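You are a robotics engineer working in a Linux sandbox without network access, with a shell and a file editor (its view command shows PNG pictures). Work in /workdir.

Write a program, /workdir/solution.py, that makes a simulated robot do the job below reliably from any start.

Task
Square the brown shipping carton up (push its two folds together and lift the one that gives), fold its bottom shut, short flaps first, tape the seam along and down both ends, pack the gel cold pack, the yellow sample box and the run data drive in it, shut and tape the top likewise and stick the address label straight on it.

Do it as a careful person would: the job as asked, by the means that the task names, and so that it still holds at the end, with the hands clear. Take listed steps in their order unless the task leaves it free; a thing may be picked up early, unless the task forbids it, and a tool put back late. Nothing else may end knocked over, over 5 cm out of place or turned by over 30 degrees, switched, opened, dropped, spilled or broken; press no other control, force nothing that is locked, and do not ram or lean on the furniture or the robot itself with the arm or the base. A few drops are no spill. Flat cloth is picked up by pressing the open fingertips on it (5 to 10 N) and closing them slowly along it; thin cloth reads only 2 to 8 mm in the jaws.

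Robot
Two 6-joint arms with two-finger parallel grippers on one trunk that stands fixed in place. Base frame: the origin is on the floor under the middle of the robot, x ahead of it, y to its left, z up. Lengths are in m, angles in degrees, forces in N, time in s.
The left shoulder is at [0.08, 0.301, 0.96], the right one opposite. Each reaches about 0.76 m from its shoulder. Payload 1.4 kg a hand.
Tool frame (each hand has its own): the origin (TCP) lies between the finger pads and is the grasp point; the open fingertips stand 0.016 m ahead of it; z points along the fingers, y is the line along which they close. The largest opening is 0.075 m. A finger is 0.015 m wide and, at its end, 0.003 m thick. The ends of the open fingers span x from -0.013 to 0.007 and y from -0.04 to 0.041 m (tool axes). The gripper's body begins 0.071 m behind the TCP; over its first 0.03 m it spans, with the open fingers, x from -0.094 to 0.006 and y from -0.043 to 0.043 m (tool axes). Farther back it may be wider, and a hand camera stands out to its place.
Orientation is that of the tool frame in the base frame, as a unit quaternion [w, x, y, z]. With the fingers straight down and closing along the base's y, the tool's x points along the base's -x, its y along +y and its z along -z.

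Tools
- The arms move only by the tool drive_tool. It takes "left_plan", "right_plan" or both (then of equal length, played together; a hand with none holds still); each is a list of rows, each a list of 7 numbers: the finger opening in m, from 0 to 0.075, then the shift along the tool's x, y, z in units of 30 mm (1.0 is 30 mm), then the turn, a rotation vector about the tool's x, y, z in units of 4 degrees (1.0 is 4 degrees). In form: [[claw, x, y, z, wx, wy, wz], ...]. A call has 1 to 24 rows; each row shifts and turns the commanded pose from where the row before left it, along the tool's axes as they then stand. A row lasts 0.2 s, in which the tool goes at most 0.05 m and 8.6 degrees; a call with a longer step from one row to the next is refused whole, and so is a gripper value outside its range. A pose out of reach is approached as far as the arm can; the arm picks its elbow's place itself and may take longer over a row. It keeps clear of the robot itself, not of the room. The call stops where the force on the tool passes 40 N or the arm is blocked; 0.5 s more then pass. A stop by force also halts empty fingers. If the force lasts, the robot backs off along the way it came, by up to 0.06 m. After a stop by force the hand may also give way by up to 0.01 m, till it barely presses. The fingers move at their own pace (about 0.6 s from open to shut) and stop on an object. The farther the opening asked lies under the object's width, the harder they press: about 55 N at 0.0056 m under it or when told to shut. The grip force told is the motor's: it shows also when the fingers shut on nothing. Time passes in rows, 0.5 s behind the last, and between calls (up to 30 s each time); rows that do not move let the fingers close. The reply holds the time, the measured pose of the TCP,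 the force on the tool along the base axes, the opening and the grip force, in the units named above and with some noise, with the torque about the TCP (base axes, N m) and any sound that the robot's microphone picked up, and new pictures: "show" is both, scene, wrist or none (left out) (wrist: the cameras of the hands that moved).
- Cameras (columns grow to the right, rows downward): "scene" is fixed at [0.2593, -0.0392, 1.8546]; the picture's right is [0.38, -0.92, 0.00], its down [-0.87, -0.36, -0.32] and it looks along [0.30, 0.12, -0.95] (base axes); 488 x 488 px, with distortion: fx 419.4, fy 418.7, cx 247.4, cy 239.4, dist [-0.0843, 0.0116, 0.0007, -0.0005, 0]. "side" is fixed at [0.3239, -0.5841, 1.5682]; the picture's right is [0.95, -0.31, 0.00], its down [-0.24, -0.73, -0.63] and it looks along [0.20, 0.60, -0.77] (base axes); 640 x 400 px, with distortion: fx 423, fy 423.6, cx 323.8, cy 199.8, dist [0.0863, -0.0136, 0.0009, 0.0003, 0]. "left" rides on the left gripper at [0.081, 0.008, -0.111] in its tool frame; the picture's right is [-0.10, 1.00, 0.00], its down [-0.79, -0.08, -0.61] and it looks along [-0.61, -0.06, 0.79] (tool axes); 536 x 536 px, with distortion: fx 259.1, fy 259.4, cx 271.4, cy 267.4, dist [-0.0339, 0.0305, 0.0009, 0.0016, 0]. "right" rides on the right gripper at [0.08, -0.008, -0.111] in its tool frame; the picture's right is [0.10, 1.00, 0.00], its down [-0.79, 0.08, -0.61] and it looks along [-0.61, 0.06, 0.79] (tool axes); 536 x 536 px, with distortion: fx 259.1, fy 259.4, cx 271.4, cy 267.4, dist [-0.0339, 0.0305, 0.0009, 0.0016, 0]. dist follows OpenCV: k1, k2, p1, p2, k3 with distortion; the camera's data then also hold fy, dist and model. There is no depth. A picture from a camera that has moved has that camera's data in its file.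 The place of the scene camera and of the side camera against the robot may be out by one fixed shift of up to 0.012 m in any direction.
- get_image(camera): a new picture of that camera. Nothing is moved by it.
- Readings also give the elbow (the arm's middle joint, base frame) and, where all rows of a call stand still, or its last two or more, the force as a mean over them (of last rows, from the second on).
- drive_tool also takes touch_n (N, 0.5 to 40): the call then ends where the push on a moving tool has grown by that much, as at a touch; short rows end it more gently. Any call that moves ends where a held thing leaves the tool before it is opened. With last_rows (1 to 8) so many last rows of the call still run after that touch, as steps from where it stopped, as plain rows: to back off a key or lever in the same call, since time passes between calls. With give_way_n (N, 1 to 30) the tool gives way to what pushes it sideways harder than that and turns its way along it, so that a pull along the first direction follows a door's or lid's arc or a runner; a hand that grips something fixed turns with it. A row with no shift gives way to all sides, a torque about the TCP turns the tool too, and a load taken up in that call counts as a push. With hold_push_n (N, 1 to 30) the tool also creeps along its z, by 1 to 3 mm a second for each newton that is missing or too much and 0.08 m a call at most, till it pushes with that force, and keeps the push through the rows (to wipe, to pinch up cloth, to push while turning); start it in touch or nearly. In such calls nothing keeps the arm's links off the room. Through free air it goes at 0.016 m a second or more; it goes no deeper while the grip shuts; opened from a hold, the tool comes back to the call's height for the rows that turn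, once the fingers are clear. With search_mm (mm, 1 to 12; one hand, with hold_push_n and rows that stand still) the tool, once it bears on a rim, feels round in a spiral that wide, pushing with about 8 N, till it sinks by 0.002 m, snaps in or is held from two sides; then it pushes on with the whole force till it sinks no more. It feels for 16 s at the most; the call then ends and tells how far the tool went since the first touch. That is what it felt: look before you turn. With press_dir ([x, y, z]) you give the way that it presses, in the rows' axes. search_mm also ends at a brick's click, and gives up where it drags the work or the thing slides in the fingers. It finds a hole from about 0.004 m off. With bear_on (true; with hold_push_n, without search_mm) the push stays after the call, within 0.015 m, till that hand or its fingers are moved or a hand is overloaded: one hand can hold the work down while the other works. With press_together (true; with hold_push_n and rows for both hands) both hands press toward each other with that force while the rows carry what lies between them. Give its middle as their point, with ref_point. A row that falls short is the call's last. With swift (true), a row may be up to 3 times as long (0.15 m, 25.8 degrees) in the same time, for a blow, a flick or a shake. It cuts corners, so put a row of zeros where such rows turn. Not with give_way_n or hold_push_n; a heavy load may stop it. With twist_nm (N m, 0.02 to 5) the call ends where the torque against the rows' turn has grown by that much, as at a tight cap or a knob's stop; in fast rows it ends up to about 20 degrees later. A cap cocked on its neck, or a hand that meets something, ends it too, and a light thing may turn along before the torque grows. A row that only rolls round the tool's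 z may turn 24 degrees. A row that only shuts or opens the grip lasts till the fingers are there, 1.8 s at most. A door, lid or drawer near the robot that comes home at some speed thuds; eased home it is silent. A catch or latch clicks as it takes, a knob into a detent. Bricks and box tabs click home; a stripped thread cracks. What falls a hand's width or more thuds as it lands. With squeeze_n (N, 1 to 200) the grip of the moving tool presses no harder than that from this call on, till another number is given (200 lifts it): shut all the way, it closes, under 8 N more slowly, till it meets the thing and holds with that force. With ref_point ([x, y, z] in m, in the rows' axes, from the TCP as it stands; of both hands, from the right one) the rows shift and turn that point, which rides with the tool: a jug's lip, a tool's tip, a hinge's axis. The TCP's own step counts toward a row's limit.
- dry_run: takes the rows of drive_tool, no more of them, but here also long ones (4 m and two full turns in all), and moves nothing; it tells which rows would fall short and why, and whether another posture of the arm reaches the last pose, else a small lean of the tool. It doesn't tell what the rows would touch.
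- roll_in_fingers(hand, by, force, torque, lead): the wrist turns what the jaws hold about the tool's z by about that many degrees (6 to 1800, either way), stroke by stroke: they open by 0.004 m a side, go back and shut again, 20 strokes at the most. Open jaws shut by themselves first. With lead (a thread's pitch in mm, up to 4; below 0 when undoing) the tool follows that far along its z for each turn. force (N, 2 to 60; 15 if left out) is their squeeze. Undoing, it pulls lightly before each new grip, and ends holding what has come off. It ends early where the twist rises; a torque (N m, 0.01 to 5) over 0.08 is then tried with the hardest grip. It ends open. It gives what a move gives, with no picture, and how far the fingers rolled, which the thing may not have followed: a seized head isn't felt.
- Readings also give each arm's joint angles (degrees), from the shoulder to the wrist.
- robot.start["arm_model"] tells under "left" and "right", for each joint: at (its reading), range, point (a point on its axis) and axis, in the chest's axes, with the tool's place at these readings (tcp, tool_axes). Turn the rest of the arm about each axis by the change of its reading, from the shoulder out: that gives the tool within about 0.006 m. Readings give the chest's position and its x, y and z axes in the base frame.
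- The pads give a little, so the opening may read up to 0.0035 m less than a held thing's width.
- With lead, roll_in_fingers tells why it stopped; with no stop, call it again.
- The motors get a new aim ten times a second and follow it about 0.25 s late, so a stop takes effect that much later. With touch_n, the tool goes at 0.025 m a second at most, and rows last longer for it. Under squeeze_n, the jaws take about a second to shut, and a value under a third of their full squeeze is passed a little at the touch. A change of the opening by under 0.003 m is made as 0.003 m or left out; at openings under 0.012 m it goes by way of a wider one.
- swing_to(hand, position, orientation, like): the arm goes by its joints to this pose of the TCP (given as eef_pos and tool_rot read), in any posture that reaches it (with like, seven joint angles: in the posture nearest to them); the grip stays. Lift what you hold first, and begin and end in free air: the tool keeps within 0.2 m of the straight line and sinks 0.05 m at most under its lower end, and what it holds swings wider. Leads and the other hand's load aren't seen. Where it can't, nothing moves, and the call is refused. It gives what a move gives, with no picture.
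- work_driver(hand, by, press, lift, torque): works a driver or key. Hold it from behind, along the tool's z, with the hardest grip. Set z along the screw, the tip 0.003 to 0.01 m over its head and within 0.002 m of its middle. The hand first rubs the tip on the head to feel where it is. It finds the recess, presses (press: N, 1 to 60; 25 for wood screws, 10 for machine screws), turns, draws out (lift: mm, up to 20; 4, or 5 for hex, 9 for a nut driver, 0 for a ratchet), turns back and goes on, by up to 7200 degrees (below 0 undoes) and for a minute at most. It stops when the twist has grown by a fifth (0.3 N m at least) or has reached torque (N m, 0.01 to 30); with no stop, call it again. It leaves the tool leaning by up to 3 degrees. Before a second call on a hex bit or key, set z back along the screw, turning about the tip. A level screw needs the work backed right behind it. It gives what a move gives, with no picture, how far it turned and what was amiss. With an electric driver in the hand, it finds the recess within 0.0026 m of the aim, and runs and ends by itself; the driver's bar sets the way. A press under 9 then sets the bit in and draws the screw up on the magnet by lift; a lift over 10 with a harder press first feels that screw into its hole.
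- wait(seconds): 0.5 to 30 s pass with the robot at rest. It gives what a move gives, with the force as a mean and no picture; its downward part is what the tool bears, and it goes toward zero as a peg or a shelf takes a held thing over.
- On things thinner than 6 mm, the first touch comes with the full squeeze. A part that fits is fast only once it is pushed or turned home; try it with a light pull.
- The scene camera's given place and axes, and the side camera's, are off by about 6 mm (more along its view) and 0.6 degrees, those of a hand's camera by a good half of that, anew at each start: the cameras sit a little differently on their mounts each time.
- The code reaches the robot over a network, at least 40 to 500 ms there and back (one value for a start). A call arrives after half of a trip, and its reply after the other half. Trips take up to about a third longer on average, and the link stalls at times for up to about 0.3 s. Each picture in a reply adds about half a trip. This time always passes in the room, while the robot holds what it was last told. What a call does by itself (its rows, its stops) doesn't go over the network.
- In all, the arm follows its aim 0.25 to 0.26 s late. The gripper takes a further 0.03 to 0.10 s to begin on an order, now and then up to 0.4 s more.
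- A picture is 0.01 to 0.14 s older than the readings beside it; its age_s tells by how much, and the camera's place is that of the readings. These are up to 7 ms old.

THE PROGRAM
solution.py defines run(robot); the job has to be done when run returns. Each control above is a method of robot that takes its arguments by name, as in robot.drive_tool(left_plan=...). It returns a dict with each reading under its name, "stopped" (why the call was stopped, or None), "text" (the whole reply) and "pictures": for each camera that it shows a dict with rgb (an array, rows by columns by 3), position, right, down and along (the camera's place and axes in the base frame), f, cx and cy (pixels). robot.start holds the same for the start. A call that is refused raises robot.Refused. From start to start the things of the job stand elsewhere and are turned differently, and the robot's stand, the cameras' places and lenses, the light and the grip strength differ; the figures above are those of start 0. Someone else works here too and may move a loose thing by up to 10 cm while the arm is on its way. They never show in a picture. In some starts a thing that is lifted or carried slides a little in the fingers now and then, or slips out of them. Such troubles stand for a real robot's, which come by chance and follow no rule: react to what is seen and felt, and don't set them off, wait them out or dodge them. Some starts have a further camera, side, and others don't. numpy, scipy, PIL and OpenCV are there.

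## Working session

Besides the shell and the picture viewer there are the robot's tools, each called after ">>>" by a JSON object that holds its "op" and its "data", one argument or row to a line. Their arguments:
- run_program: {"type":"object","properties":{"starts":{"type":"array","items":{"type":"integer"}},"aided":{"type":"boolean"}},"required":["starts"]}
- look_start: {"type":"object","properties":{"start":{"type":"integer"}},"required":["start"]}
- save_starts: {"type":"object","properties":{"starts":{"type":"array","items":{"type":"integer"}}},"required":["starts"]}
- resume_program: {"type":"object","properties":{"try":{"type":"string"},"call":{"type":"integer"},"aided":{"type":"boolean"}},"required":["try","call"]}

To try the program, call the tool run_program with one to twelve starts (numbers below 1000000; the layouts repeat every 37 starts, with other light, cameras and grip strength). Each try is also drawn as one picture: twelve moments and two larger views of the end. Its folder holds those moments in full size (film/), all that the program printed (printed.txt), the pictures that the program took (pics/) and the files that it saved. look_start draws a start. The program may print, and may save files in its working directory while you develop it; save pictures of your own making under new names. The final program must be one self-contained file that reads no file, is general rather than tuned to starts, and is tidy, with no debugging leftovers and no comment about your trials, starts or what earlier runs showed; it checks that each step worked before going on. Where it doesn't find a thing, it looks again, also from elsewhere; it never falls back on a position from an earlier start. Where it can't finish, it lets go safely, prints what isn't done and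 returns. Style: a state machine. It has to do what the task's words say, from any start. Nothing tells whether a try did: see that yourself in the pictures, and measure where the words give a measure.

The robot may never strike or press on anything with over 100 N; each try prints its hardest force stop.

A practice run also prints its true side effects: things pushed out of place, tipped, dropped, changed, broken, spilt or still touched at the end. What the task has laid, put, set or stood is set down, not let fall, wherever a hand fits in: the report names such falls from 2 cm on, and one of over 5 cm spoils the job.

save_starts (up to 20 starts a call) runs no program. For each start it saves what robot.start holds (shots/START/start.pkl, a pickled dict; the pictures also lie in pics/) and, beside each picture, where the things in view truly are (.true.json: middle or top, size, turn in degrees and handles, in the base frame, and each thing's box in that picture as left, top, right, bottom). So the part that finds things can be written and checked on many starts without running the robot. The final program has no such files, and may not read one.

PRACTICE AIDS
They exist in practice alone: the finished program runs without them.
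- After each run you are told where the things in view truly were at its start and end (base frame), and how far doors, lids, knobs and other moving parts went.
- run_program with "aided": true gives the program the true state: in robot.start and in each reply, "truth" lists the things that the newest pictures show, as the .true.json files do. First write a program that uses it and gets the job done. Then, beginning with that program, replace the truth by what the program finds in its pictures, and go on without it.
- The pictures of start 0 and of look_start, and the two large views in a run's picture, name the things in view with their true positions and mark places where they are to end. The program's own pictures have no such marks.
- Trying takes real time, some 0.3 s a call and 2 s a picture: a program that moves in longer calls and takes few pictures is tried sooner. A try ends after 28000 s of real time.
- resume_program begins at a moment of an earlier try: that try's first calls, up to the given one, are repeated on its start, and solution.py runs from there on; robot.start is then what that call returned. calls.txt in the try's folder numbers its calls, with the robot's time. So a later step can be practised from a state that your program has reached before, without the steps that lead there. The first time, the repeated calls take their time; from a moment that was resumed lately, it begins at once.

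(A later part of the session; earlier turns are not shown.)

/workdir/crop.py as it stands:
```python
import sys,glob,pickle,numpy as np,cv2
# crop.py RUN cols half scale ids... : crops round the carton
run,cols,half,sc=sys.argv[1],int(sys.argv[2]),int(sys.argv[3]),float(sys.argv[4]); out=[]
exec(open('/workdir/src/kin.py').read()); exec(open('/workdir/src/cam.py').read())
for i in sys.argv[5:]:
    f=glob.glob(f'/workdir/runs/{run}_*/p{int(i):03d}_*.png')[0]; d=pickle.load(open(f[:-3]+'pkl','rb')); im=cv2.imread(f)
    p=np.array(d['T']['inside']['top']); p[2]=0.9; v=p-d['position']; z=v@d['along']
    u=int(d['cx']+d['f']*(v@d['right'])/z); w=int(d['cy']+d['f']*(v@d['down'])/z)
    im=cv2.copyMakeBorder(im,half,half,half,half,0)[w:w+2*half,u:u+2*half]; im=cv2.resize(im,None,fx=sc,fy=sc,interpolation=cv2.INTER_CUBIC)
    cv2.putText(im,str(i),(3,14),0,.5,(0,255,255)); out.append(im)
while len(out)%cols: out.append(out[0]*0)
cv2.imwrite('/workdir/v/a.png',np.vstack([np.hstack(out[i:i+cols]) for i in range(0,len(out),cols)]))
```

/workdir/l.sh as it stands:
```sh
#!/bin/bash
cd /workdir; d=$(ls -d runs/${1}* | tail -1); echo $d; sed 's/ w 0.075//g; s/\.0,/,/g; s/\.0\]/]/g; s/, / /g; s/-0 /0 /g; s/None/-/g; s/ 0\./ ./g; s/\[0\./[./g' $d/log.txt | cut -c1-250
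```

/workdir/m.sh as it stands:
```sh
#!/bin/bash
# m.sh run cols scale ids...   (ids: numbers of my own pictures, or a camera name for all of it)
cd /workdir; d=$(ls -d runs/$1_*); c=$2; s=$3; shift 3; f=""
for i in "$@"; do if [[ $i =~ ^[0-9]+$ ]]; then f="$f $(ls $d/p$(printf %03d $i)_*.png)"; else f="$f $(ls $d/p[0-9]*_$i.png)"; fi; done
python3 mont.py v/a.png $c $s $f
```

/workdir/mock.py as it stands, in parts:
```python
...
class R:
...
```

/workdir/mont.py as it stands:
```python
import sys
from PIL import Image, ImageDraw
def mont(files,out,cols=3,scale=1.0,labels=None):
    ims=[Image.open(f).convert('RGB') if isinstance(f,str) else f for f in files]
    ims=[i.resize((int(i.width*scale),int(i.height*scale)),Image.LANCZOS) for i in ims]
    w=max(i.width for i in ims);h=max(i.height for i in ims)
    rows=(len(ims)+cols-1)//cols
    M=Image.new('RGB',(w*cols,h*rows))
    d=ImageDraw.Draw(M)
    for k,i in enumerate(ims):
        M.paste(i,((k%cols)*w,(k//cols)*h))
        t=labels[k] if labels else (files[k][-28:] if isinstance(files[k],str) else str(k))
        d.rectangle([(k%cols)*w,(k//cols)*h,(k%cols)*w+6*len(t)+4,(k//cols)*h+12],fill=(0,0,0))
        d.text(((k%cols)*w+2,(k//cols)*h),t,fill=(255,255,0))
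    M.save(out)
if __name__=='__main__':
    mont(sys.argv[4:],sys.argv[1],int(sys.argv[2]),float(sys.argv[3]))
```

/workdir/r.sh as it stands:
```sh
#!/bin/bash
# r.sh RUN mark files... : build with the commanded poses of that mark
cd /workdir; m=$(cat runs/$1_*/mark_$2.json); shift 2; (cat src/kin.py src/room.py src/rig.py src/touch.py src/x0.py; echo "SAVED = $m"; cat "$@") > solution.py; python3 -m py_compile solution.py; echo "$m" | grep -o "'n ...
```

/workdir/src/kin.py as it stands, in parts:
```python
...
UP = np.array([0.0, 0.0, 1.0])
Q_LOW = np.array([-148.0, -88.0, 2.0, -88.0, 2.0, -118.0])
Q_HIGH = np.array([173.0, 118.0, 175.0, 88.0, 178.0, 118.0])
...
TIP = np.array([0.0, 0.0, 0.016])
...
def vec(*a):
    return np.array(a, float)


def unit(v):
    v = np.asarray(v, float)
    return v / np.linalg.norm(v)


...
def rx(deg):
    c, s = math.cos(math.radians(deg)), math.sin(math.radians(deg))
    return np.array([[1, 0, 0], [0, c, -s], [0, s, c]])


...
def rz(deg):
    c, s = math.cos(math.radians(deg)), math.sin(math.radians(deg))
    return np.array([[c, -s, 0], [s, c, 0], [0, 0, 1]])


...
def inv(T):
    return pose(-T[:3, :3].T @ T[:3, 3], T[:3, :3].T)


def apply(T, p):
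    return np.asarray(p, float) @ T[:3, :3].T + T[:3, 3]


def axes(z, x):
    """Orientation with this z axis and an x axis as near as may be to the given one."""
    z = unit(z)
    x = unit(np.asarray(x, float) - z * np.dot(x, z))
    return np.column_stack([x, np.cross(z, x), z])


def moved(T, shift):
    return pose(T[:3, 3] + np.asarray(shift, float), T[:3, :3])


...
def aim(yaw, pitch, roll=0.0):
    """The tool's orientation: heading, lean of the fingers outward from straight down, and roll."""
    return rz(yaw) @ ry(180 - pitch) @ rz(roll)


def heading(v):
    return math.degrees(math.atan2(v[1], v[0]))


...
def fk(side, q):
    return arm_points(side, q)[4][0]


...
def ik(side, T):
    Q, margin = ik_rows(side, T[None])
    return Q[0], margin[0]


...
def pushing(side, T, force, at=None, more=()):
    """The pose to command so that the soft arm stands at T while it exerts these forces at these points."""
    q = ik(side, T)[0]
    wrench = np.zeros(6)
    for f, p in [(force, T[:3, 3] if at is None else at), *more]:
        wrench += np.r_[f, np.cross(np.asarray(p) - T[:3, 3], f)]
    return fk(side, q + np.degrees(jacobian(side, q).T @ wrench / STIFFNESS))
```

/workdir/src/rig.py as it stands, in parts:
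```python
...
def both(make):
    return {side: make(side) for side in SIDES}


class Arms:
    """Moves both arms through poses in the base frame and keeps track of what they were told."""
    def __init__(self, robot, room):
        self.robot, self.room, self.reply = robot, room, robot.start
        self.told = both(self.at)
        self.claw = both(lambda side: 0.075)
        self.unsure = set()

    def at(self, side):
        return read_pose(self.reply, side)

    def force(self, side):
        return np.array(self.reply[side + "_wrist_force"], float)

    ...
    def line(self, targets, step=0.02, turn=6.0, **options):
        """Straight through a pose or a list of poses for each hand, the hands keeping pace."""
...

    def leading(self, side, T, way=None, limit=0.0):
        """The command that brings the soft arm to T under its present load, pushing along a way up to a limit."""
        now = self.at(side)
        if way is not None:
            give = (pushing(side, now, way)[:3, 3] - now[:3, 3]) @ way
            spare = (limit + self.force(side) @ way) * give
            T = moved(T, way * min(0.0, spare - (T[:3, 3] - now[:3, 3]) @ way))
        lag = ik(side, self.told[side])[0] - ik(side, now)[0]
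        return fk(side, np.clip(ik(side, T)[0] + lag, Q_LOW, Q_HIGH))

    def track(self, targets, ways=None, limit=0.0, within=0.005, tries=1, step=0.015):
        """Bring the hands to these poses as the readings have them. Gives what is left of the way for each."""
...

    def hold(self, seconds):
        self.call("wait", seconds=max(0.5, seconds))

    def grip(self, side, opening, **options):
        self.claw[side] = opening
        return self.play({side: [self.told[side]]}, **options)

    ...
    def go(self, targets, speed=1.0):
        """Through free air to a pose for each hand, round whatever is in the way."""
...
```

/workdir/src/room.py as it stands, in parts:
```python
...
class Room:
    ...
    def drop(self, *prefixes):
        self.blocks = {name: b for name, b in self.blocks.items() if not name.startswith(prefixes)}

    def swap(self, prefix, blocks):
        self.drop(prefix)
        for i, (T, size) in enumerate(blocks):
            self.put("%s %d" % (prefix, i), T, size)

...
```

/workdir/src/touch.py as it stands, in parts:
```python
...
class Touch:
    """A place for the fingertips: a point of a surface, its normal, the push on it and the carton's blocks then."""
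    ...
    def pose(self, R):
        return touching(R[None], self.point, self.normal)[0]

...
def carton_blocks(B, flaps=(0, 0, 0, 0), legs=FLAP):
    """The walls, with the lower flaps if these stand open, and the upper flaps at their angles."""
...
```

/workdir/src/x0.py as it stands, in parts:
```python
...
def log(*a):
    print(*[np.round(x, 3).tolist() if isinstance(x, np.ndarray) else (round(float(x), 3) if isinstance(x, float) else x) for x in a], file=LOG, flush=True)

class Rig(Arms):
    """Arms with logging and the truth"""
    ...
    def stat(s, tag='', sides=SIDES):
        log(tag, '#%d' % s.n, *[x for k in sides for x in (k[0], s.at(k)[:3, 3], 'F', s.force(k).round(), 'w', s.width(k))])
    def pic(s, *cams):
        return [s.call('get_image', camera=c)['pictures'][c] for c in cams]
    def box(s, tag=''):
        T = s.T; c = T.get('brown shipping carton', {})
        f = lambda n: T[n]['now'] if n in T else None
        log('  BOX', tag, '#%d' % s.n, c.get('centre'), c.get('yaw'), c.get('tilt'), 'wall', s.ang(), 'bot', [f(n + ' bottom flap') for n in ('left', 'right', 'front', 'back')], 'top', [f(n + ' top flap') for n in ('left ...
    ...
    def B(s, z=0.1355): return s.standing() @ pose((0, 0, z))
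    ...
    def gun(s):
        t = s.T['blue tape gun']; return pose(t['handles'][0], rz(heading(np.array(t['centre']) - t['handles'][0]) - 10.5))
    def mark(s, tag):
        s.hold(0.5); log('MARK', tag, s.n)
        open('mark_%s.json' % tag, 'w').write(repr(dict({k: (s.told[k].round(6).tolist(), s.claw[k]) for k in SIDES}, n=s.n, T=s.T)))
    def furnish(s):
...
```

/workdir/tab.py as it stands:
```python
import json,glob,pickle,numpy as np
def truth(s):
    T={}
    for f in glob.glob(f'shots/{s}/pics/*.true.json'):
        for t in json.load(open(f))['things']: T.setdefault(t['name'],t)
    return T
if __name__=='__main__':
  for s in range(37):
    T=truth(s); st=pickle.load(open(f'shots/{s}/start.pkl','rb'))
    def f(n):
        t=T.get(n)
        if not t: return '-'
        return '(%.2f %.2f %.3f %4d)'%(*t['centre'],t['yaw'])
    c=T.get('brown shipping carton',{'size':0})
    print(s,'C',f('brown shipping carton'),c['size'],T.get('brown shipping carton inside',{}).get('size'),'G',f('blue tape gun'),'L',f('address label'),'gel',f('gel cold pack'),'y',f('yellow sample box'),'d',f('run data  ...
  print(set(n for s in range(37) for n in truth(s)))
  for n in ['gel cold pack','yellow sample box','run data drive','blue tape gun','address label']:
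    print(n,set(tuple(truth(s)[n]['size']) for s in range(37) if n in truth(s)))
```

```bash
cd /workdir && ./l.sh | sed 's/ top .*//'
```

```text
runs/032_start3
att .929 l [.26 -0.72 -0.64] [.44 .68 -0.59] r [.25 .72 -0.64] [-0.52 -0.46 -0.72]
10 [-0.008 0 -0.005] [4 -2 1] [.006 -0.001 .003] [-1 0 -1]
  BOX  #186 [.435 .022 .876] -47.0 90 wall 87.7 bot [100.3 88.9 3.9 4.2]
20 [-0.009 0 -0.008] [6 -2 5] [.011 -0.003 .004] [-7 1 -0]
  BOX  #188 [.436 .023 .876] -47.0 90 wall 87.7 bot [100.3 88.9 8.6 10.6]
20 [-0.005 .001 -0.006] [5 0 3] [.005 -0.003 .002] [-9 0 -0]
  BOX  #190 [.436 .024 .876] -47.0 90 wall 87.7 bot [100.2 88.9 11.9 13.8]
30 [-0.009 .002 -0.007] [6 -1 5] [.004 -0.002 0] [-13 1 1]
  BOX  #192 [.443 .029 .876] -47.0 90 wall 87.7 bot [100.2 88.9 15.2 23.3]
40 [-0.008 .003 -0.009] [7 0 6] [0 0 -0.005] [-12 1 -1]
  BOX  #194 [.442 .027 .876] -47.0 90 wall 87.8 bot [100.2 88.5 29 32.5]
40 [-0.004 .002 -0.006] [7 0 6] [-0.002 0 -0.003] [-4 0 3]
  BOX  #196 [.441 .026 .876] -47.0 90 wall 87.8 bot [100.2 88.6 32.2 35.1]
50 [-0.001 .002 0] [7 -1 7] [.002 0 .002] [-11 2 1]
  BOX  #198 [.441 .026 .876] -47.0 90 wall 87.7 bot [100.2 88.9 43 54.5]
60 [-0.008 .001 .001] [9 -1 6] [.001 0 -0.001] [-10 0 0]
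  BOX  #200 [.44 .026 .876] -47.0 90 wall 87.7 bot [100.2 89.1 52.5 62.6]
70 [.013 -0.001 .003] [3 1 4] [-0.007 .001 -0.01] [-4 0 2]
  BOX  #202 [.439 .024 .876] -47.0 90 wall 87.9 bot [100.2 89.6 60.4 85.5]
70 [.027 -0.005 .006] [1 2 4] [-0.011 .001 -0.012] [-8 1 2]
  BOX  #204 [.44 .025 .876] -47.0 90 wall 87.9 bot [100.2 89.6 59.6 86.2]
70 [.02 -0.007 .008] [-2 3 2] [-0.011 .001 -0.011] [-2 0 5]
  BOX  #206 [.44 .026 .876] -47.0 90 wall 87.9 bot [100.2 89.7 60.2 88.2]
80 [-0.004 .002 -0.004] [0 -1 4] [-0.011 .002 -0.014] [-3 1 5]
  BOX  #208 [.439 .025 .876] -47.0 90 wall 87.9 bot [100.2 89.6 67.2 84.8]
80 [-0.004 .004 -0] [1 -2 4] [-0.008 .001 -0.007] [1 1 5]
  BOX  #210 [.439 .024 .876] -47.0 90 wall 87.9 bot [100.2 89.7 71.4 89.9]
90 [-0.001 .004 -0.009] [2 -2 7] [-0.001 .001 -0] [0 0 6]
  BOX  #212 [.437 .022 .876] -47.0 90 wall 87.9 bot [100.2 90 87.5 90.3]
  BOX free #215 [.439 .025 .876] -47.0 90 wall 87.7 bot [100.2 89.4 46.7 52.4]
MARK long 217
```

```bash
cd /workdir
cat > src/x1.py <<'E'

GUN_BALLS = np.array([(-0.045, 0, 0, 0.02), (0.05, 0, 0, 0.02), (0.127, 0.026, 0, 0.056), (0.2, -0.012, 0, 0.032), (0.232, -0.033, 0, 0.02)])
NATURAL = pose((0.012, 0, -0.008), axes([0, 0, -1], [-1, 0, 0]))
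REVERSED = pose((0.03, 0, -0.008), axes([0, 0, -1], [1, 0, 0]))
ROLLER = vec(0.235, -0.033, 0)
def take_gun(g, grasp):
    G = g.gun(); g.furnish(); g.claw['right'] = 0.06
    g.go(dict(right=moved(G @ grasp, (0, 0, 0.07)))); g.track(dict(right=moved(G @ grasp, (0, 0, 0.04)))); g.track(dict(right=G @ grasp), tries=2)
    g.grip('right', 0); g.stat('shut', ['right']); g.room.drop('gun')
    g.room.load['right'] = np.column_stack([apply(inv(grasp), GUN_BALLS[:, :3]), GUN_BALLS[:, 3]])
    g.line(dict(right=moved(g.told['right'], (0, 0, 0.12))), step=0.015)
def put_gun(g, grasp, G):
    g.go(dict(right=moved(G @ grasp, (0, 0, 0.1)))); g.track(dict(right=moved(G @ grasp, (0, 0, 0.03)))); g.track(dict(right=moved(G @ grasp, (0, 0, -0.003))), dict(right=-UP), 2, tries=2)
    g.line(dict(right=g.at('right'))); g.grip('right', 0.06); g.room.load['right'] = np.zeros((0, 4)); g.line(dict(right=moved(g.told['right'], (0, 0, 0.09))))
def gun_at(B, y, z, psi, x=0.0):
    """tool pose with the roller's middle at (x, y, z) of the box frame"""
    G = pose((x, y, z), rx(-psi) @ axes([-1, 0, 0], [0, 0, -1])) @ pose(-ROLLER)
    return B @ G @ REVERSED
TOP = 0.0525
def hold_pose(B, y, z, pitch=30): return Touch(apply(B, (0, y, TOP + z)), UP).pose(B[:3, :3] @ aim(-90, pitch))
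E
cat > src/e14.py <<'E'

def run(robot):
    g = Rig(robot); g.furnish(); B = g.B(); g.room.swap('carton', carton_blocks(B, [50, 92, 50, 92]))
    log(g.gun()[:3, 3], heading(g.gun()[:3, 0]))
    g.go(dict(left=hold_pose(B, 0.09, 0.1)))
    take_gun(g, NATURAL); P = pose((0.5, -0.17, 0.774), rz(-68)); put_gun(g, NATURAL, P); g.pic('side', 'scene'); log(g.gun()[:3, 3], heading(g.gun()[:3, 0]))
    if np.linalg.norm(g.gun()[:3, 3] - P[:3, 3]) > 0.05: g.gun = lambda: P
    take_gun(g, REVERSED)
    g.claw['left'] = 0.07; g.line(dict(left=hold_pose(B, 0.09, 0.09)))
    for z in (0.07, 0.05, 0.035, 0.02, 0.005, -0.01, -0.01):
        e = g.track(dict(left=hold_pose(B, 0.09, z)), dict(left=-UP), 22); g.pic('side'); log(z, e['left'], g.force('left')); g.box()
    g.room.swap('carton', carton_blocks(B, [90] * 4))
    g.go(dict(right=gun_at(B, -0.17, TOP - 0.05, -35))); g.pic('side', 'scene', 'left'); g.stat()
    for y, z in ((-0.136, 0), (-0.136, 0.05), (-0.12, 0.065), (0, 0.065), (0.12, 0.065), (0.136, 0.05), (0.136, -0.01)):
        log(y, z, [int(ik('right', gun_at(B, y, z, p))[1]) for p in range(-75, 121, 15)])
    g.mark('gun')
E
./r.sh 032 long src/x1.py src/e14.py && python3 mock.py 3 v | cut -c1-200 | grep -v BOX; ./m.sh 032 2 1.3 17 15
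```

```text
'n': 217
sim time 46
[0.342, -0.239, 0.774] 11.749
shut #222 r [0.354, -0.237, 0.766] F [0.0, -0.0, -0.0] w 0.0
[0.342, -0.239, 0.774] 11.749
shut #237 r [0.511, -0.198, 0.766] F [0.0, -0.0, -0.0] w 0.0
0.07 [0.0, -0.0, 0.0] [-1.0, -0.3, 0.2]
0.05 [0.0, -0.0, 0.0] [-1.0, -0.3, 0.2]
0.035 [0.0, -0.0, 0.0] [-1.0, -0.3, 0.2]
0.02 [0.0, -0.0, -0.0] [-1.0, -0.3, 0.2]
0.005 [0.0, -0.0, -0.0] [-1.0, -0.3, 0.2]
-0.01 [0.0, -0.0, -0.0] [-1.0, -0.3, 0.2]
-0.01 [-0.0, 0.0, 0.0] [-1.0, -0.3, 0.2]
 #257 l [0.439, 0.153, 0.935] F [-1.0, -0.0, 0.0] w 0.07 r [0.722, -0.14, 1.027] F [0.0, -0.0, -0.0] w 0.0
-0.136 0 [14, 28, 45, 52, 57, 59, 56, 52, 44, 35, 25, 16, 8, -1]
-0.136 0.05 [17, 25, 35, 48, 57, 64, 67, 62, 55, 45, 35, 24, 12, -1]
-0.12 0.065 [28, 33, 41, 51, 59, 65, 70, 65, 58, 49, 38, 27, 12, -1]
0 0.065 [37, 46, 54, 61, 66, 69, 69, 66, 60, 52, 43, 28, 12, -1]
0.12 0.065 [29, 39, 49, 58, 65, 69, 70, 63, 57, 53, 43, 28, 12, -1]
0.136 0.05 [25, 36, 46, 55, 62, 66, 68, 61, 55, 51, 43, 28, 12, -1]
0.136 -0.01 [17, 25, 34, 43, 49, 53, 55, 55, 52, 49, 43, 28, 12, -1]
MARK gun 258
```

View /workdir/v/a.png

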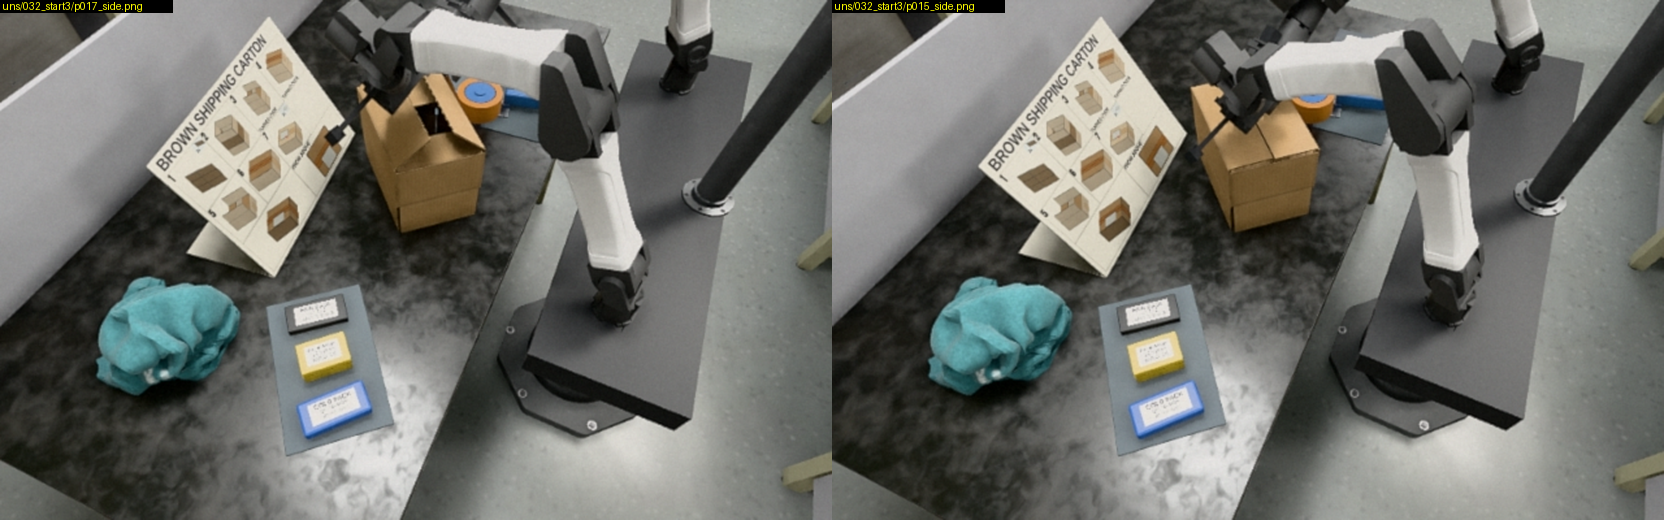

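>>> {"op": "resume_program", "data": {
  "try": "032_start3",
  "call": 217,
  "aided": true
}}

```text
start 3: the program ran to its end; ended at 474 s after 41 calls; force stops 0; side effects: parcel gun is still touched; parcel back bottom is still touched; parcel front bottom is still touched; picture: runs/033_start3/film.png
truly, at the start (base frame, m): brown shipping carton middle [0.489, 0.168, 0.742], turned -91.0 degrees; gel cold pack middle [0.426, 0.609, 0.757], turned -134.0 degrees; brown shipping carton inside top [0.444, 0.168, 0.828], turned -91.0 degrees; yellow sample box middle [0.485, 0.538, 0.765], turned -137.0 degrees; run data drive middle [0.544, 0.467, 0.754], turned -141.0 degrees; address label middle [0.391, -0.358, 0.821], turned -88.0 degrees; brown shipping carton back bottom flap middle [0.392, -0.001, 0.752], turned to 0.0 degrees (shut 90.0, open 0.0); brown shipping carton right bottom flap middle [0.396, -0.036, 0.745], turned to -0.0 degrees (shut 90.0, open 0.0); brown shipping carton front bottom flap middle [0.395, 0.169, 0.742], turned to 0.0 degrees (shut 90.0, open 0.0); brown shipping carton back wall middle [0.486, -0.002, 0.752], turned to 178.0 degrees (shut 90.0, open 0.0); brown shipping carton left bottom flap middle [0.399, 0.204, 0.749], turned to 0.0 degrees (shut 90.0, open 0.0); blue tape gun middle [0.43, -0.203, 0.774], turned 12.0 degrees; brown shipping carton left wall middle [0.489, 0.203, 0.749], turned to 2.0 degrees (shut 90.0, open 0.0); brown shipping carton back top flap middle [0.58, -0.004, 0.752], turned to 0.0 degrees (shut 90.0, open 0.0); outgoing goods board middle [0.485, 0.538, 0.742], turned -140.0 degrees; brown shipping carton front top flap middle [0.583, 0.166, 0.742], turned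 to 0.0 degrees (shut 90.0, open 0.0)
truly, at the end (base frame, m): brown shipping carton middle [0.44, 0.026, 0.876], turned -47.0 degrees; gel cold pack middle [0.426, 0.609, 0.757], turned -134.0 degrees; brown shipping carton inside top [0.503, 0.085, 0.921], turned -47.0 degrees; yellow sample box middle [0.485, 0.538, 0.765], turned -137.0 degrees; run data drive middle [0.544, 0.467, 0.754], turned -141.0 degrees; address label middle [0.391, -0.358, 0.821], turned -88.0 degrees; brown shipping carton left bottom flap middle [0.449, 0.14, 0.916], turned to 100.2 degrees (shut 90.0, open 0.0); brown shipping carton left wall middle [0.421, 0.172, 0.876], turned to 87.8 degrees (shut 90.0, open 0.0); blue tape gun middle [0.682, -0.127, 0.934], turned 135.0 degrees; brown shipping carton front bottom flap middle [0.471, 0.055, 0.927], turned to 90.3 degrees (shut 90.0, open 0.0); brown shipping carton back bottom flap middle [0.539, 0.111, 0.927], turned to 90.3 degrees (shut 90.0, open 0.0); brown shipping carton back wall middle [0.57, 0.14, 0.876], turned to 92.2 degrees (shut 90.0, open 0.0); brown shipping carton left top flap middle [0.421, 0.172, 0.787], turned to 0.0 degrees (shut 90.0, open 0.0); brown shipping carton right bottom flap middle [0.56, 0.027, 0.923], turned to 90.4 degrees (shut 90.0, open 0.0); brown shipping carton back top flap middle [0.569, 0.139, 0.783], turned to 2.2 degrees (shut 90.0, open 0.0); brown shipping carton front top flap middle [0.44, 0.026, 0.783], turned to 1.2 degrees (shut 90.0, open 0.0)
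truly, parts that move: brown shipping carton back bottom flap turns from 90 (shut) to 0 (open) degrees: 0 at the start, -0.9 to 90.3 on the way, 90.3 at the end; brown shipping carton right bottom flap turns from 90 (shut) to 0 (open) degrees: -0 at the start, -0 to 90.4 on the way, 90.4 at the end; brown shipping carton front bottom flap turns from 90 (shut) to 0 (open) degrees: 0 at the start, -0.2 to 90.3 on the way, 90.3 at the end; brown shipping carton back wall turns from 90 (shut) to 0 (open) degrees: 178 at the start, 92.1 to 178 on the way, 92.2 at the end; brown shipping carton left bottom flap turns from 90 (shut) to 0 (open) degrees: 0 at the start, 0 to 100.3 on the way, 100.2 at the end; brown shipping carton left wall turns from 90 (shut) to 0 (open) degrees: 2 at the start, 2 to 87.9 on the way, 87.8 at the end; brown shipping carton back top flap turns from 90 (shut) to 0 (open) degrees: 0 at the start, 0 to 6.1 on the way, 2.2 at the end; brown shipping carton front top flap turns from 90 (shut) to 0 (open) degrees: 0 at the start, -0.5 to 4.2 on the way, 1.2 at the end
```

```bash
cd /workdir && ./l.sh | sed 's/ top .*//' | head -40; ./m.sh 033 2 1.1 2 10 11 12
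```

```text
runs/033_start3
[.342 -0.239 .774] 11.749
shut #222 r [.354 -0.235 .766] F [0 0 3] w .022
[.498 -0.171 .774] -69.639
shut #237 r [.509 -0.198 .762] F [0 -2 2] w .022
0.07 [0 0 -0.002] [4.9 -0.1 1.6]
  BOX  #241 [.439 .025 .876] -47.0 90 wall 87.7 bot [100.2 89.4 46.7 52.4]
0.05 [0 .001 -0.002] [3.2 -0.5 1.7]
  BOX  #243 [.439 .026 .876] -47.0 90 wall 87.7 bot [100.2 89.4 51 52.4]
0.035 [-0.001 .003 -0.005] [3.4 -0.1 3.8]
  BOX  #245 [.439 .026 .876] -47.0 90 wall 87.7 bot [100.2 89 58.6 57.9]
0.02 [-0.003 .002 -0.011] [-0.1 -0.3 3.2]
  BOX  #247 [.439 .026 .876] -47.0 90 wall 87.8 bot [100.2 89.1 67.7 65]
0.005 [-0.005 .001 -0.016] [-1.3 1.3 7.3]
  BOX  #249 [.439 .026 .876] -47.0 90 wall 87.8 bot [100.2 89.4 76.6 73.7]
-0.01 [-0.006 .001 -0.015] [-1.5 1.3 16.1]
  BOX  #251 [.439 .026 .876] -47.0 90 wall 87.8 bot [100.2 90.2 90.3 90.3]
-0.01 [-0.005 .002 -0.014] [-4.2 2.5 17.4]
  BOX  #253 [.439 .026 .876] -47.0 90 wall 87.8 bot [100.2 90.2 90.3 90.3]
 #257 l [.444 .151 .949] F [-4 3 20] w .069 r [.718 -0.141 .989] F [-10 0 -4] w .022
-0.136 0 [14 28 45 52 57 59 56 52 44 35 25 16 8 -1]
-0.136 .05 [17 25 35 48 57 64 67 62 55 45 35 24 12 -1]
-0.12 .065 [28 33 41 51 59 65 70 65 58 49 38 27 12 -1]
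0 .065 [37 46 54 61 66 69 69 66 60 52 43 28 12 -1]
0.12 .065 [29 39 49 58 65 69 70 63 57 53 43 28 12 -1]
0.136 .05 [25 36 46 55 62 66 68 61 55 51 43 28 12 -1]
0.136 -0.01 [17 25 34 43 49 53 55 55 52 49 43 28 12 -1]
MARK gun 258
```

View /workdir/v/a.png

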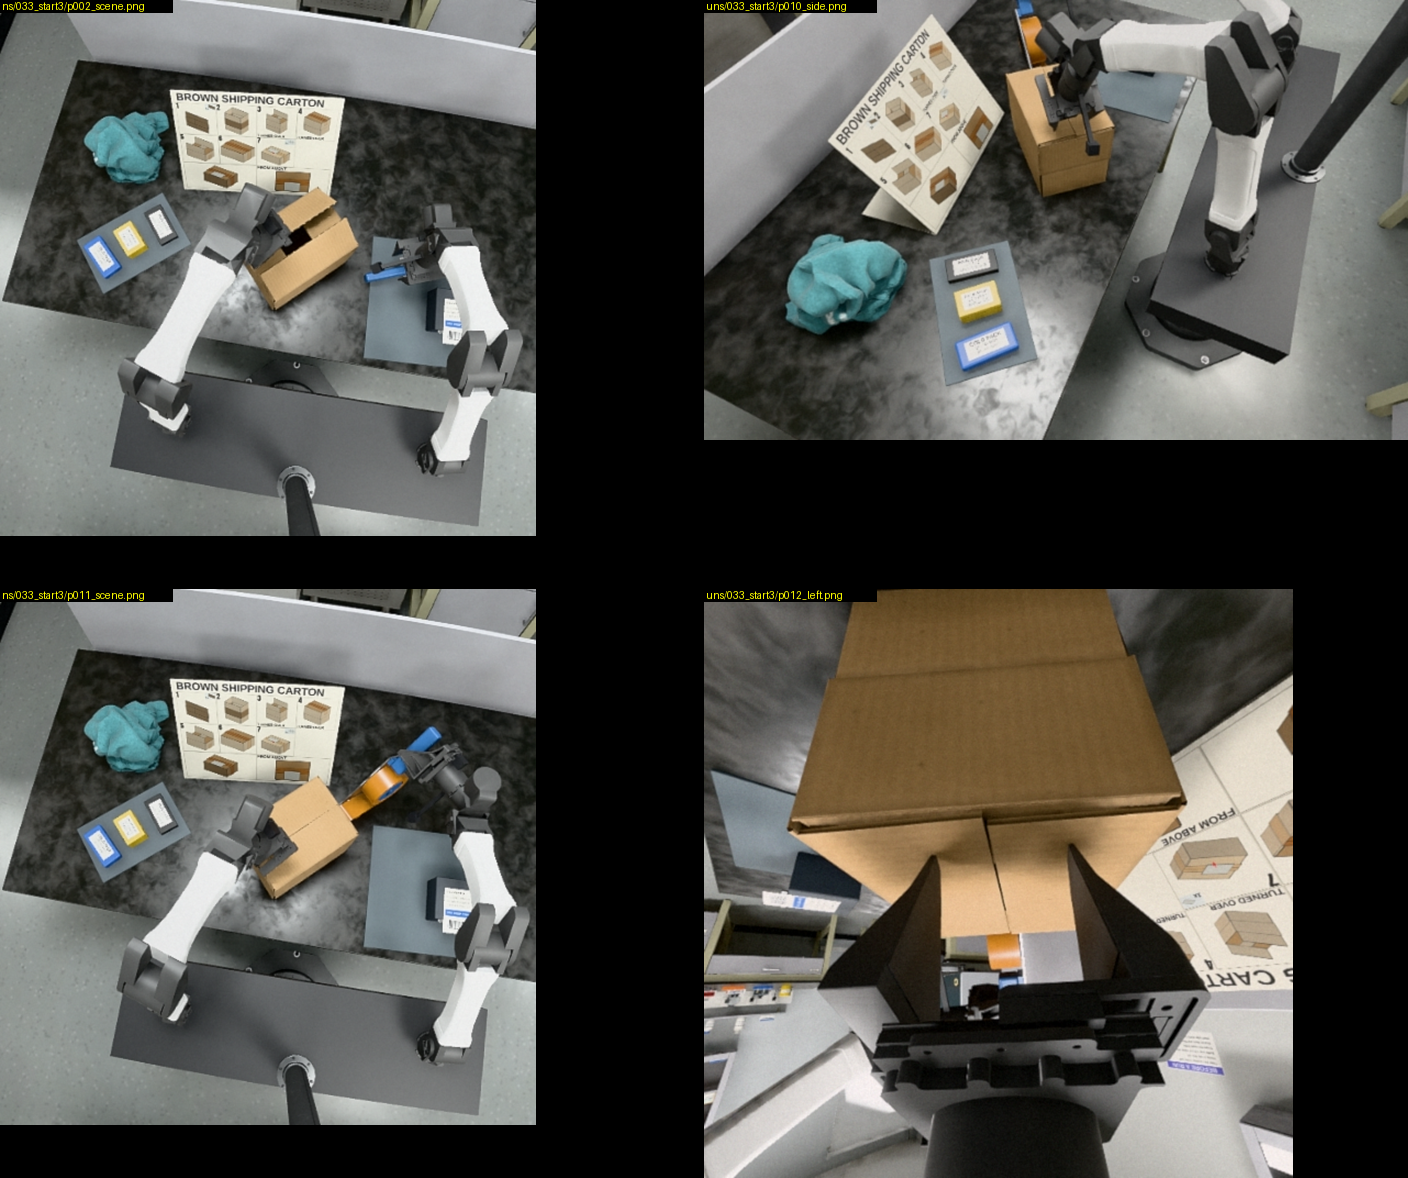

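```bash
cd /workdir
cat > src/e15.py <<'E'

def run(robot):
    g = Rig(robot); g.furnish(); B = g.B(); R = B[:3, :3]; names = set(g.T)
    def show(tag):
        g.pic('scene'); t = g.T['blue tape gun']; T = g.at('right'); G = T @ inv(REVERSED)
        log(tag, '#%d' % g.n, 'roller', apply(inv(B), apply(G, ROLLER)), 'F', (R.T @ g.force('right')).round(), 'handle err', R.T @ (np.array(t['handles'][0]) - G[:3, 3]), 'box', apply(inv(B), g.T['inside']['top']), [n for n in g.T if n not in names])
    psi = -40
    g.track(dict(right=gun_at(B, -0.165, TOP - 0.055, psi)), tries=3); show('free'); log(g.T['blue tape gun'])
    lag = ik('right', g.told['right'])[0] - ik('right', g.at('right'))[0]
    def C(y, z, psi, f):
        T = pushing('right', gun_at(B, y, z, psi), R @ vec(0, *f), apply(B, (0, y, z))); return fk('right', ik('right', T)[0] + lag)
    for y, z, psi, f in ((-0.136, TOP - 0.055, -40, (0, 0)), (-0.136, TOP - 0.055, -40, (5, 0)), (-0.136, TOP - 0.03, -40, (5, 1)), (-0.136, TOP - 0.005, -35, (5, 1)), (-0.132, TOP + 0.009, -20, (4, -3)), (-0.12, TOP + 0.012, 0, (1, -6)),
                         (-0.09, TOP + 0.012, 10, (1, -8)), (-0.05, TOP + 0.012, 10, (1, -8))):
        g.line(dict(right=C(y, z, psi, f)), step=0.012); show((y, round(z, 3)))
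    g.pic('left', 'side', 'right'); g.box(); g.mark('part')
E
./r.sh 033 gun src/x1.py src/e15.py && python3 mock.py 3
```

```text
'n': 258
sim time 13
ok
```

>>> {"op": "resume_program", "data": {
  "try": "033_start3",
  "call": 258,
  "aided": true
}}

```text
start 3: the program ran to its end; ended at 498 s after 22 calls; force stops 0; side effects: parcel gun is still touched; parcel back bottom is still touched; parcel front bottom is still touched; picture: runs/034_start3/film.png
truly, at the start (base frame, m): brown shipping carton middle [0.489, 0.168, 0.742], turned -91.0 degrees; gel cold pack middle [0.426, 0.609, 0.757], turned -134.0 degrees; brown shipping carton inside top [0.444, 0.168, 0.828], turned -91.0 degrees; yellow sample box middle [0.485, 0.538, 0.765], turned -137.0 degrees; run data drive middle [0.544, 0.467, 0.754], turned -141.0 degrees; address label middle [0.391, -0.358, 0.821], turned -88.0 degrees; brown shipping carton back bottom flap middle [0.392, -0.001, 0.752], turned to 0.0 degrees (shut 90.0, open 0.0); brown shipping carton right bottom flap middle [0.396, -0.036, 0.745], turned to -0.0 degrees (shut 90.0, open 0.0); brown shipping carton front bottom flap middle [0.395, 0.169, 0.742], turned to 0.0 degrees (shut 90.0, open 0.0); brown shipping carton back wall middle [0.486, -0.002, 0.752], turned to 178.0 degrees (shut 90.0, open 0.0); brown shipping carton left bottom flap middle [0.399, 0.204, 0.749], turned to 0.0 degrees (shut 90.0, open 0.0); blue tape gun middle [0.43, -0.203, 0.774], turned 12.0 degrees; brown shipping carton left wall middle [0.489, 0.203, 0.749], turned to 2.0 degrees (shut 90.0, open 0.0); brown shipping carton back top flap middle [0.58, -0.004, 0.752], turned to 0.0 degrees (shut 90.0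, open 0.0); outgoing goods board middle [0.485, 0.538, 0.742], turned -140.0 degrees; brown shipping carton front top flap middle [0.583, 0.166, 0.742], turned to 0.0 degrees (shut 90.0, open 0.0)
truly, at the end (base frame, m): brown shipping carton middle [0.44, 0.026, 0.876], turned -47.0 degrees; gel cold pack middle [0.426, 0.609, 0.757], turned -134.0 degrees; brown shipping carton inside top [0.503, 0.085, 0.921], turned -47.0 degrees; yellow sample box middle [0.485, 0.538, 0.765], turned -137.0 degrees; run data drive middle [0.544, 0.467, 0.754], turned -141.0 degrees; address label middle [0.391, -0.358, 0.821], turned -88.0 degrees; brown shipping carton left bottom flap middle [0.45, 0.14, 0.916], turned to 100.2 degrees (shut 90.0, open 0.0); brown shipping carton left wall middle [0.422, 0.172, 0.876], turned to 87.8 degrees (shut 90.0, open 0.0); blue tape gun middle [0.585, -0.035, 1.025], turned -69.0 degrees; brown shipping carton front bottom flap middle [0.471, 0.056, 0.927], turned to 90.4 degrees (shut 90.0, open 0.0); brown shipping carton back bottom flap middle [0.539, 0.111, 0.927], turned to 90.3 degrees (shut 90.0, open 0.0); brown shipping carton back wall middle [0.57, 0.14, 0.876], turned to 92.2 degrees (shut 90.0, open 0.0); brown shipping carton right bottom flap middle [0.56, 0.027, 0.922], turned to 91.1 degrees (shut 90.0, open 0.0); brown shipping carton left top flap middle [0.422, 0.172, 0.786], turned to 0.0 degrees (shut 90.0, open 0.0); brown shipping carton right wall middle [0.589, -0.006, 0.876], turned to 87.8 degrees (shut 90.0, open 0.0); brown shipping carton back top flap middle [0.569, 0.139, 0.783], turned to 2.3 degrees (shut 90.0, open 0.0)
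truly, parts that move: brown shipping carton back bottom flap turns from 90 (shut) to 0 (open) degrees: 0 at the start, 0 to 90.3 on the way, 90.3 at the end; brown shipping carton right bottom flap turns from 90 (shut) to 0 (open) degrees: -0 at the start, -0 to 91.1 on the way, 91.1 at the end; brown shipping carton front bottom flap turns from 90 (shut) to 0 (open) degrees: 0 at the start, 0 to 90.4 on the way, 90.4 at the end; brown shipping carton back wall turns from 90 (shut) to 0 (open) degrees: 178 at the start, 92.2 to 178 on the way, 92.2 at the end; brown shipping carton left bottom flap turns from 90 (shut) to 0 (open) degrees: 0 at the start, 0 to 100.2 on the way, 100.2 at the end; brown shipping carton left wall turns from 90 (shut) to 0 (open) degrees: 2 at the start, 2 to 87.8 on the way, 87.8 at the end; brown shipping carton back top flap turns from 90 (shut) to 0 (open) degrees: 0 at the start, 0 to 2.3 on the way, 2.3 at the end; brown shipping carton front top flap turns from 90 (shut) to 0 (open) degrees: 0 at the start, 0 to 1.7 on the way, 1.1 at the end
```

```bash
cd /workdir && ./l.sh | head -40; python3 crop.py 034 5 80 1.7 1 2 3 4 5 6 7 8 9 11
```

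```text
runs/034_start3
free #260 roller [-0.001 -0.164 -0.003] F [-6 5 -4] handle err [-0.009 .009 .006] box [0 0 .046] []
{'name': 'blue tape gun' 'centre': [.693 -0.125 .955] 'size': [.307 .125 .058] 'yaw': 130 'tilt': 93 'foot_top_z': [.797 1.114] 'handles': [[.723 -0.163 1.038]]}
(-0.136 -0.003) #262 roller [-0.001 -0.147 -0.014] F [6 -6 -5] handle err [-0.011 .006 .006] box [0 0 .046] []
(-0.136 -0.003) #264 roller [-0.001 -0.143 -0.012] F [0 -7 -4] handle err [-0.011 .003 .004] box [0 0 .046] []
  >>#265 ['heard: rip']
(-0.136 .022) #266 roller [.001 -0.143 .01] F [-3 -3 -7] handle err [-0.012 .003 .004] box [0 0 .046] []
  >>#267 ['heard: rip']
(-0.136 .048) #268 roller [.004 -0.143 .039] F [1 -6 -5] handle err [-0.012 .003 .004] box [0 0 .046] []
(-0.132 .061) #270 roller [.001 -0.144 .036] F [1 -6 -4] handle err [-0.011 .003 .005] box [0 0 .046] []
  >>#271 ['heard: rip']
(-0.12 .065) #272 roller [-0.016 -0.144 .011] F [3 -6 -3] handle err [-0.009 .004 .005] box [0 0 .046] []
(-0.09 .065) #274 roller [-0.036 -0.14 -0.004] F [5 -9 -3] handle err [-0.01 .003 .004] box [0 0 .046] []
(-0.05 .065) #276 roller [-0.041 -0.132 -0.003] F [3 -11 -4] handle err [-0.01 .003 .004] box [0 0 .046] []
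  BOX  #279 [.44 .026 .876] -47.0 90 wall 87.8 bot [100.2 91.1 90.4 90.3] top [0 0 1.1 2.3]
MARK part 280
```

View /workdir/v/a.png

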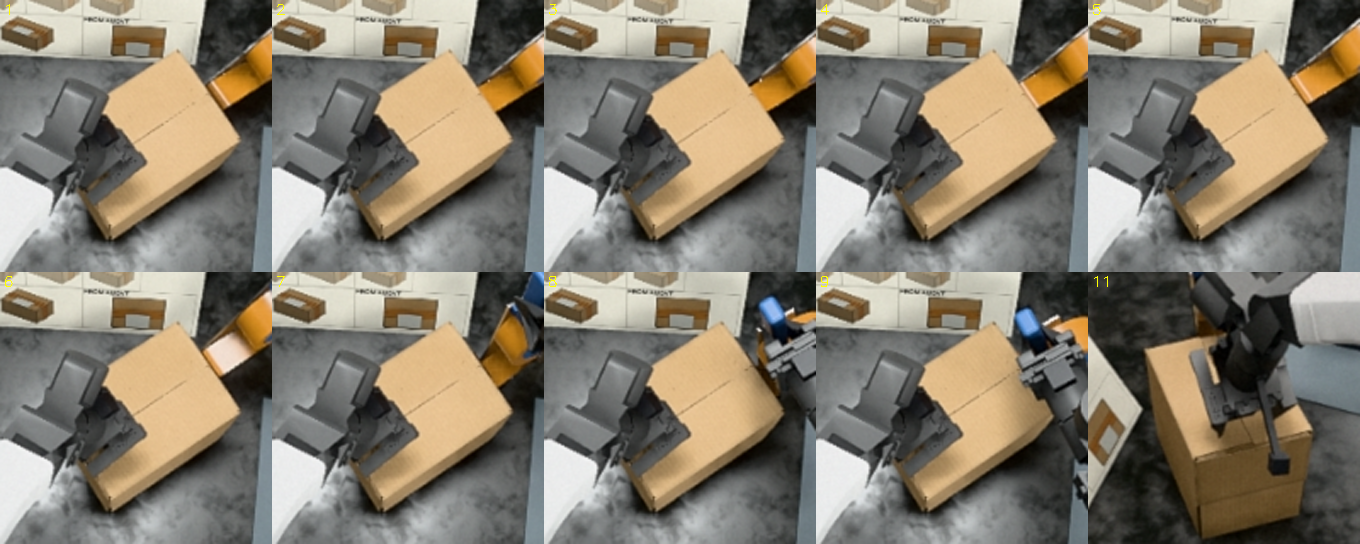

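```bash
cd /workdir
python3 - <<'E'
s=open('src/rig.py').read()
a=s.index('    def leading(self'); b=s.index('    def hold(self, seconds):')
s=s[:a]+'''    def point(self, side, T=None):
        """Where the working point of a hand is: the fingers' ends or the tip of what it holds."""
        return apply(self.at(side) if T is None else T, self.tip[side])

    def spring(self, side):
        """The force with which the working point bears on things, judged by the arm's lag, and its give per newton."""
        now, point = self.at(side), self.point(side)
        give = np.column_stack([self.point(side, pushing(side, now, f, point)) - point for f in np.eye(3)])
        weight, middle = self.weight[side]
        free = pushing(side, now, weight * UP, apply(now, middle))
        return np.linalg.solve(give, self.point(side, self.told[side]) - self.point(side, free)), give

    def leading(self, side, T, way=None, limit=0.0):
        """The command that brings the soft arm to T under its present load, pushing along a way up to a limit."""
        if way is not None:
            force, give = self.spring(side)
            ahead = (self.point(side, T) - self.point(side)) @ way
            T = moved(T, way * min(0.0, (limit - force @ way) / (way @ np.linalg.solve(give, way)) - ahead))
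        lag = ik(side, self.told[side])[0] - ik(side, self.at(side))[0]
        return fk(side, np.clip(ik(side, T)[0] + lag, Q_LOW, Q_HIGH))

    def track(self, targets, ways=None, limit=0.0, within=0.005, tries=1, step=0.015):
        """Bring the hands to these poses as the readings have them. Gives what is left of the way for each."""
        for _ in range(tries):
            self.line({side: self.leading(side, T, ways and ways.get(side), limit) for side, T in targets.items()}, step)
            left = {side: self.point(side, T) - self.point(side) for side, T in targets.items()}
            if max(np.linalg.norm(v) for v in left.values()) < within:
                break
        return left

'''+s[b:]
s=s.replace('''        self.unsure = set()
''','''        self.tip = both(lambda side: TIP)
        self.weight = both(lambda side: (0.0, TIP))
        self.unsure = set()
''')
open('src/rig.py','w').write(s)
s=open('src/x1.py').read()
s=s.replace('''    g.room.load['right'] = np.column_stack([apply(inv(grasp), GUN_BALLS[:, :3]), GUN_BALLS[:, 3]])
''','''    holding(g, grasp)
''').replace("g.room.load['right'] = np.zeros((0, 4));","holding(g, None);")
s=s.replace('def take_gun','''def holding(g, grasp):
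    g.room.load['right'] = np.zeros((0, 4)) if grasp is None else np.column_stack([apply(inv(grasp), GUN_BALLS[:, :3]), GUN_BALLS[:, 3]])
    g.tip['right'] = apply(inv(grasp), ROLLER) if grasp is REVERSED else TIP
    g.weight['right'] = (0, TIP) if grasp is None else (4.3, apply(inv(grasp), (0.11, 0.005, 0)))
def take_gun''')
open('src/x1.py','w').write(s)
E
cat > src/e15.py <<'E'

def run(robot):
    g = Rig(robot); g.furnish(); B = g.B(); R = B[:3, :3]; names = set(g.T); holding(g, REVERSED)
    def show(tag):
        g.pic('scene'); t = g.T['blue tape gun']; T = g.at('right'); G = T @ inv(REVERSED)
        log(tag, '#%d' % g.n, 'roller', apply(inv(B), apply(G, ROLLER)), 'F', (R.T @ g.spring('right')[0]).round(), 'herr', R.T @ (np.array(t['handles'][0]) - G[:3, 3]), 'box', apply(inv(B), g.T['inside']['top'])[:2], g.T['back bottom flap']['now'], [n for n in g.T if n not in names])
    def step(y, z, psi, way, f):
        way = unit(vec(0, *way)); g.track(dict(right=gun_at(B, y + 0.015 * way[1], TOP + z + 0.015 * way[2], psi, 0.008)), dict(right=R @ way), f); show((y, z))
    g.track(dict(right=gun_at(B, -0.165, TOP - 0.055, -40, 0.008)), tries=3); show('free')
    for a in ((-0.14, -0.055, -40, (1, 0), 5), (-0.14, -0.055, -40, (1, 0), 5), (-0.14, -0.03, -40, (1, 0), 5), (-0.14, -0.005, -35, (1, 0), 5), (-0.138, 0.012, -25, (1, 0), 3), (-0.125, 0.014, -15, (0, -1), 0), (-0.11, 0.012, 0, (0, -1), 5),
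              (-0.08, 0.012, 10, (0, -1), 7), (-0.05, 0.012, 10, (0, -1), 7)): step(*a)
    g.pic('left', 'side'); g.box(); g.mark('part')
    g.line(dict(left=hold_pose(B, 0.11, 0.06))); g.pic('left'); g.box('let go')
    g.room.swap('carton', carton_blocks(B, [90] * 4)); g.claw['left'] = 0
    side = lambda z: Touch(apply(B, (0.066, 0.02, TOP + z)), UP).pose(R @ aim(-125, 45))
    g.go(dict(left=side(0.04)))
    for i in range(3): g.track(dict(left=side(-0.01)), dict(left=-UP), 14)
    g.stat(); g.box('side'); g.mark('side')
    for a in ((-0.01, 0.012, 10, (0, -1), 7), (0.03, 0.012, 15, (0, -1), 7), (0.07, 0.012, 25, (0, -1), 7), (0.11, 0.012, 40, (0, -1), 7), (0.132, 0.01, 60, (0, -1), 3), (0.14, -0.002, 75, (-1, 0), 2), (0.136, -0.025, 90, (-1, 0), 5), (0.136, -0.055, 95, (-1, 0), 5)): step(*a)
    g.pic('left', 'side'); g.box(); g.mark('down')
E
./r.sh 033 gun src/x1.py src/e15.py && python3 mock.py 3
```

```text
'n': 258
sim time 34
ok
```

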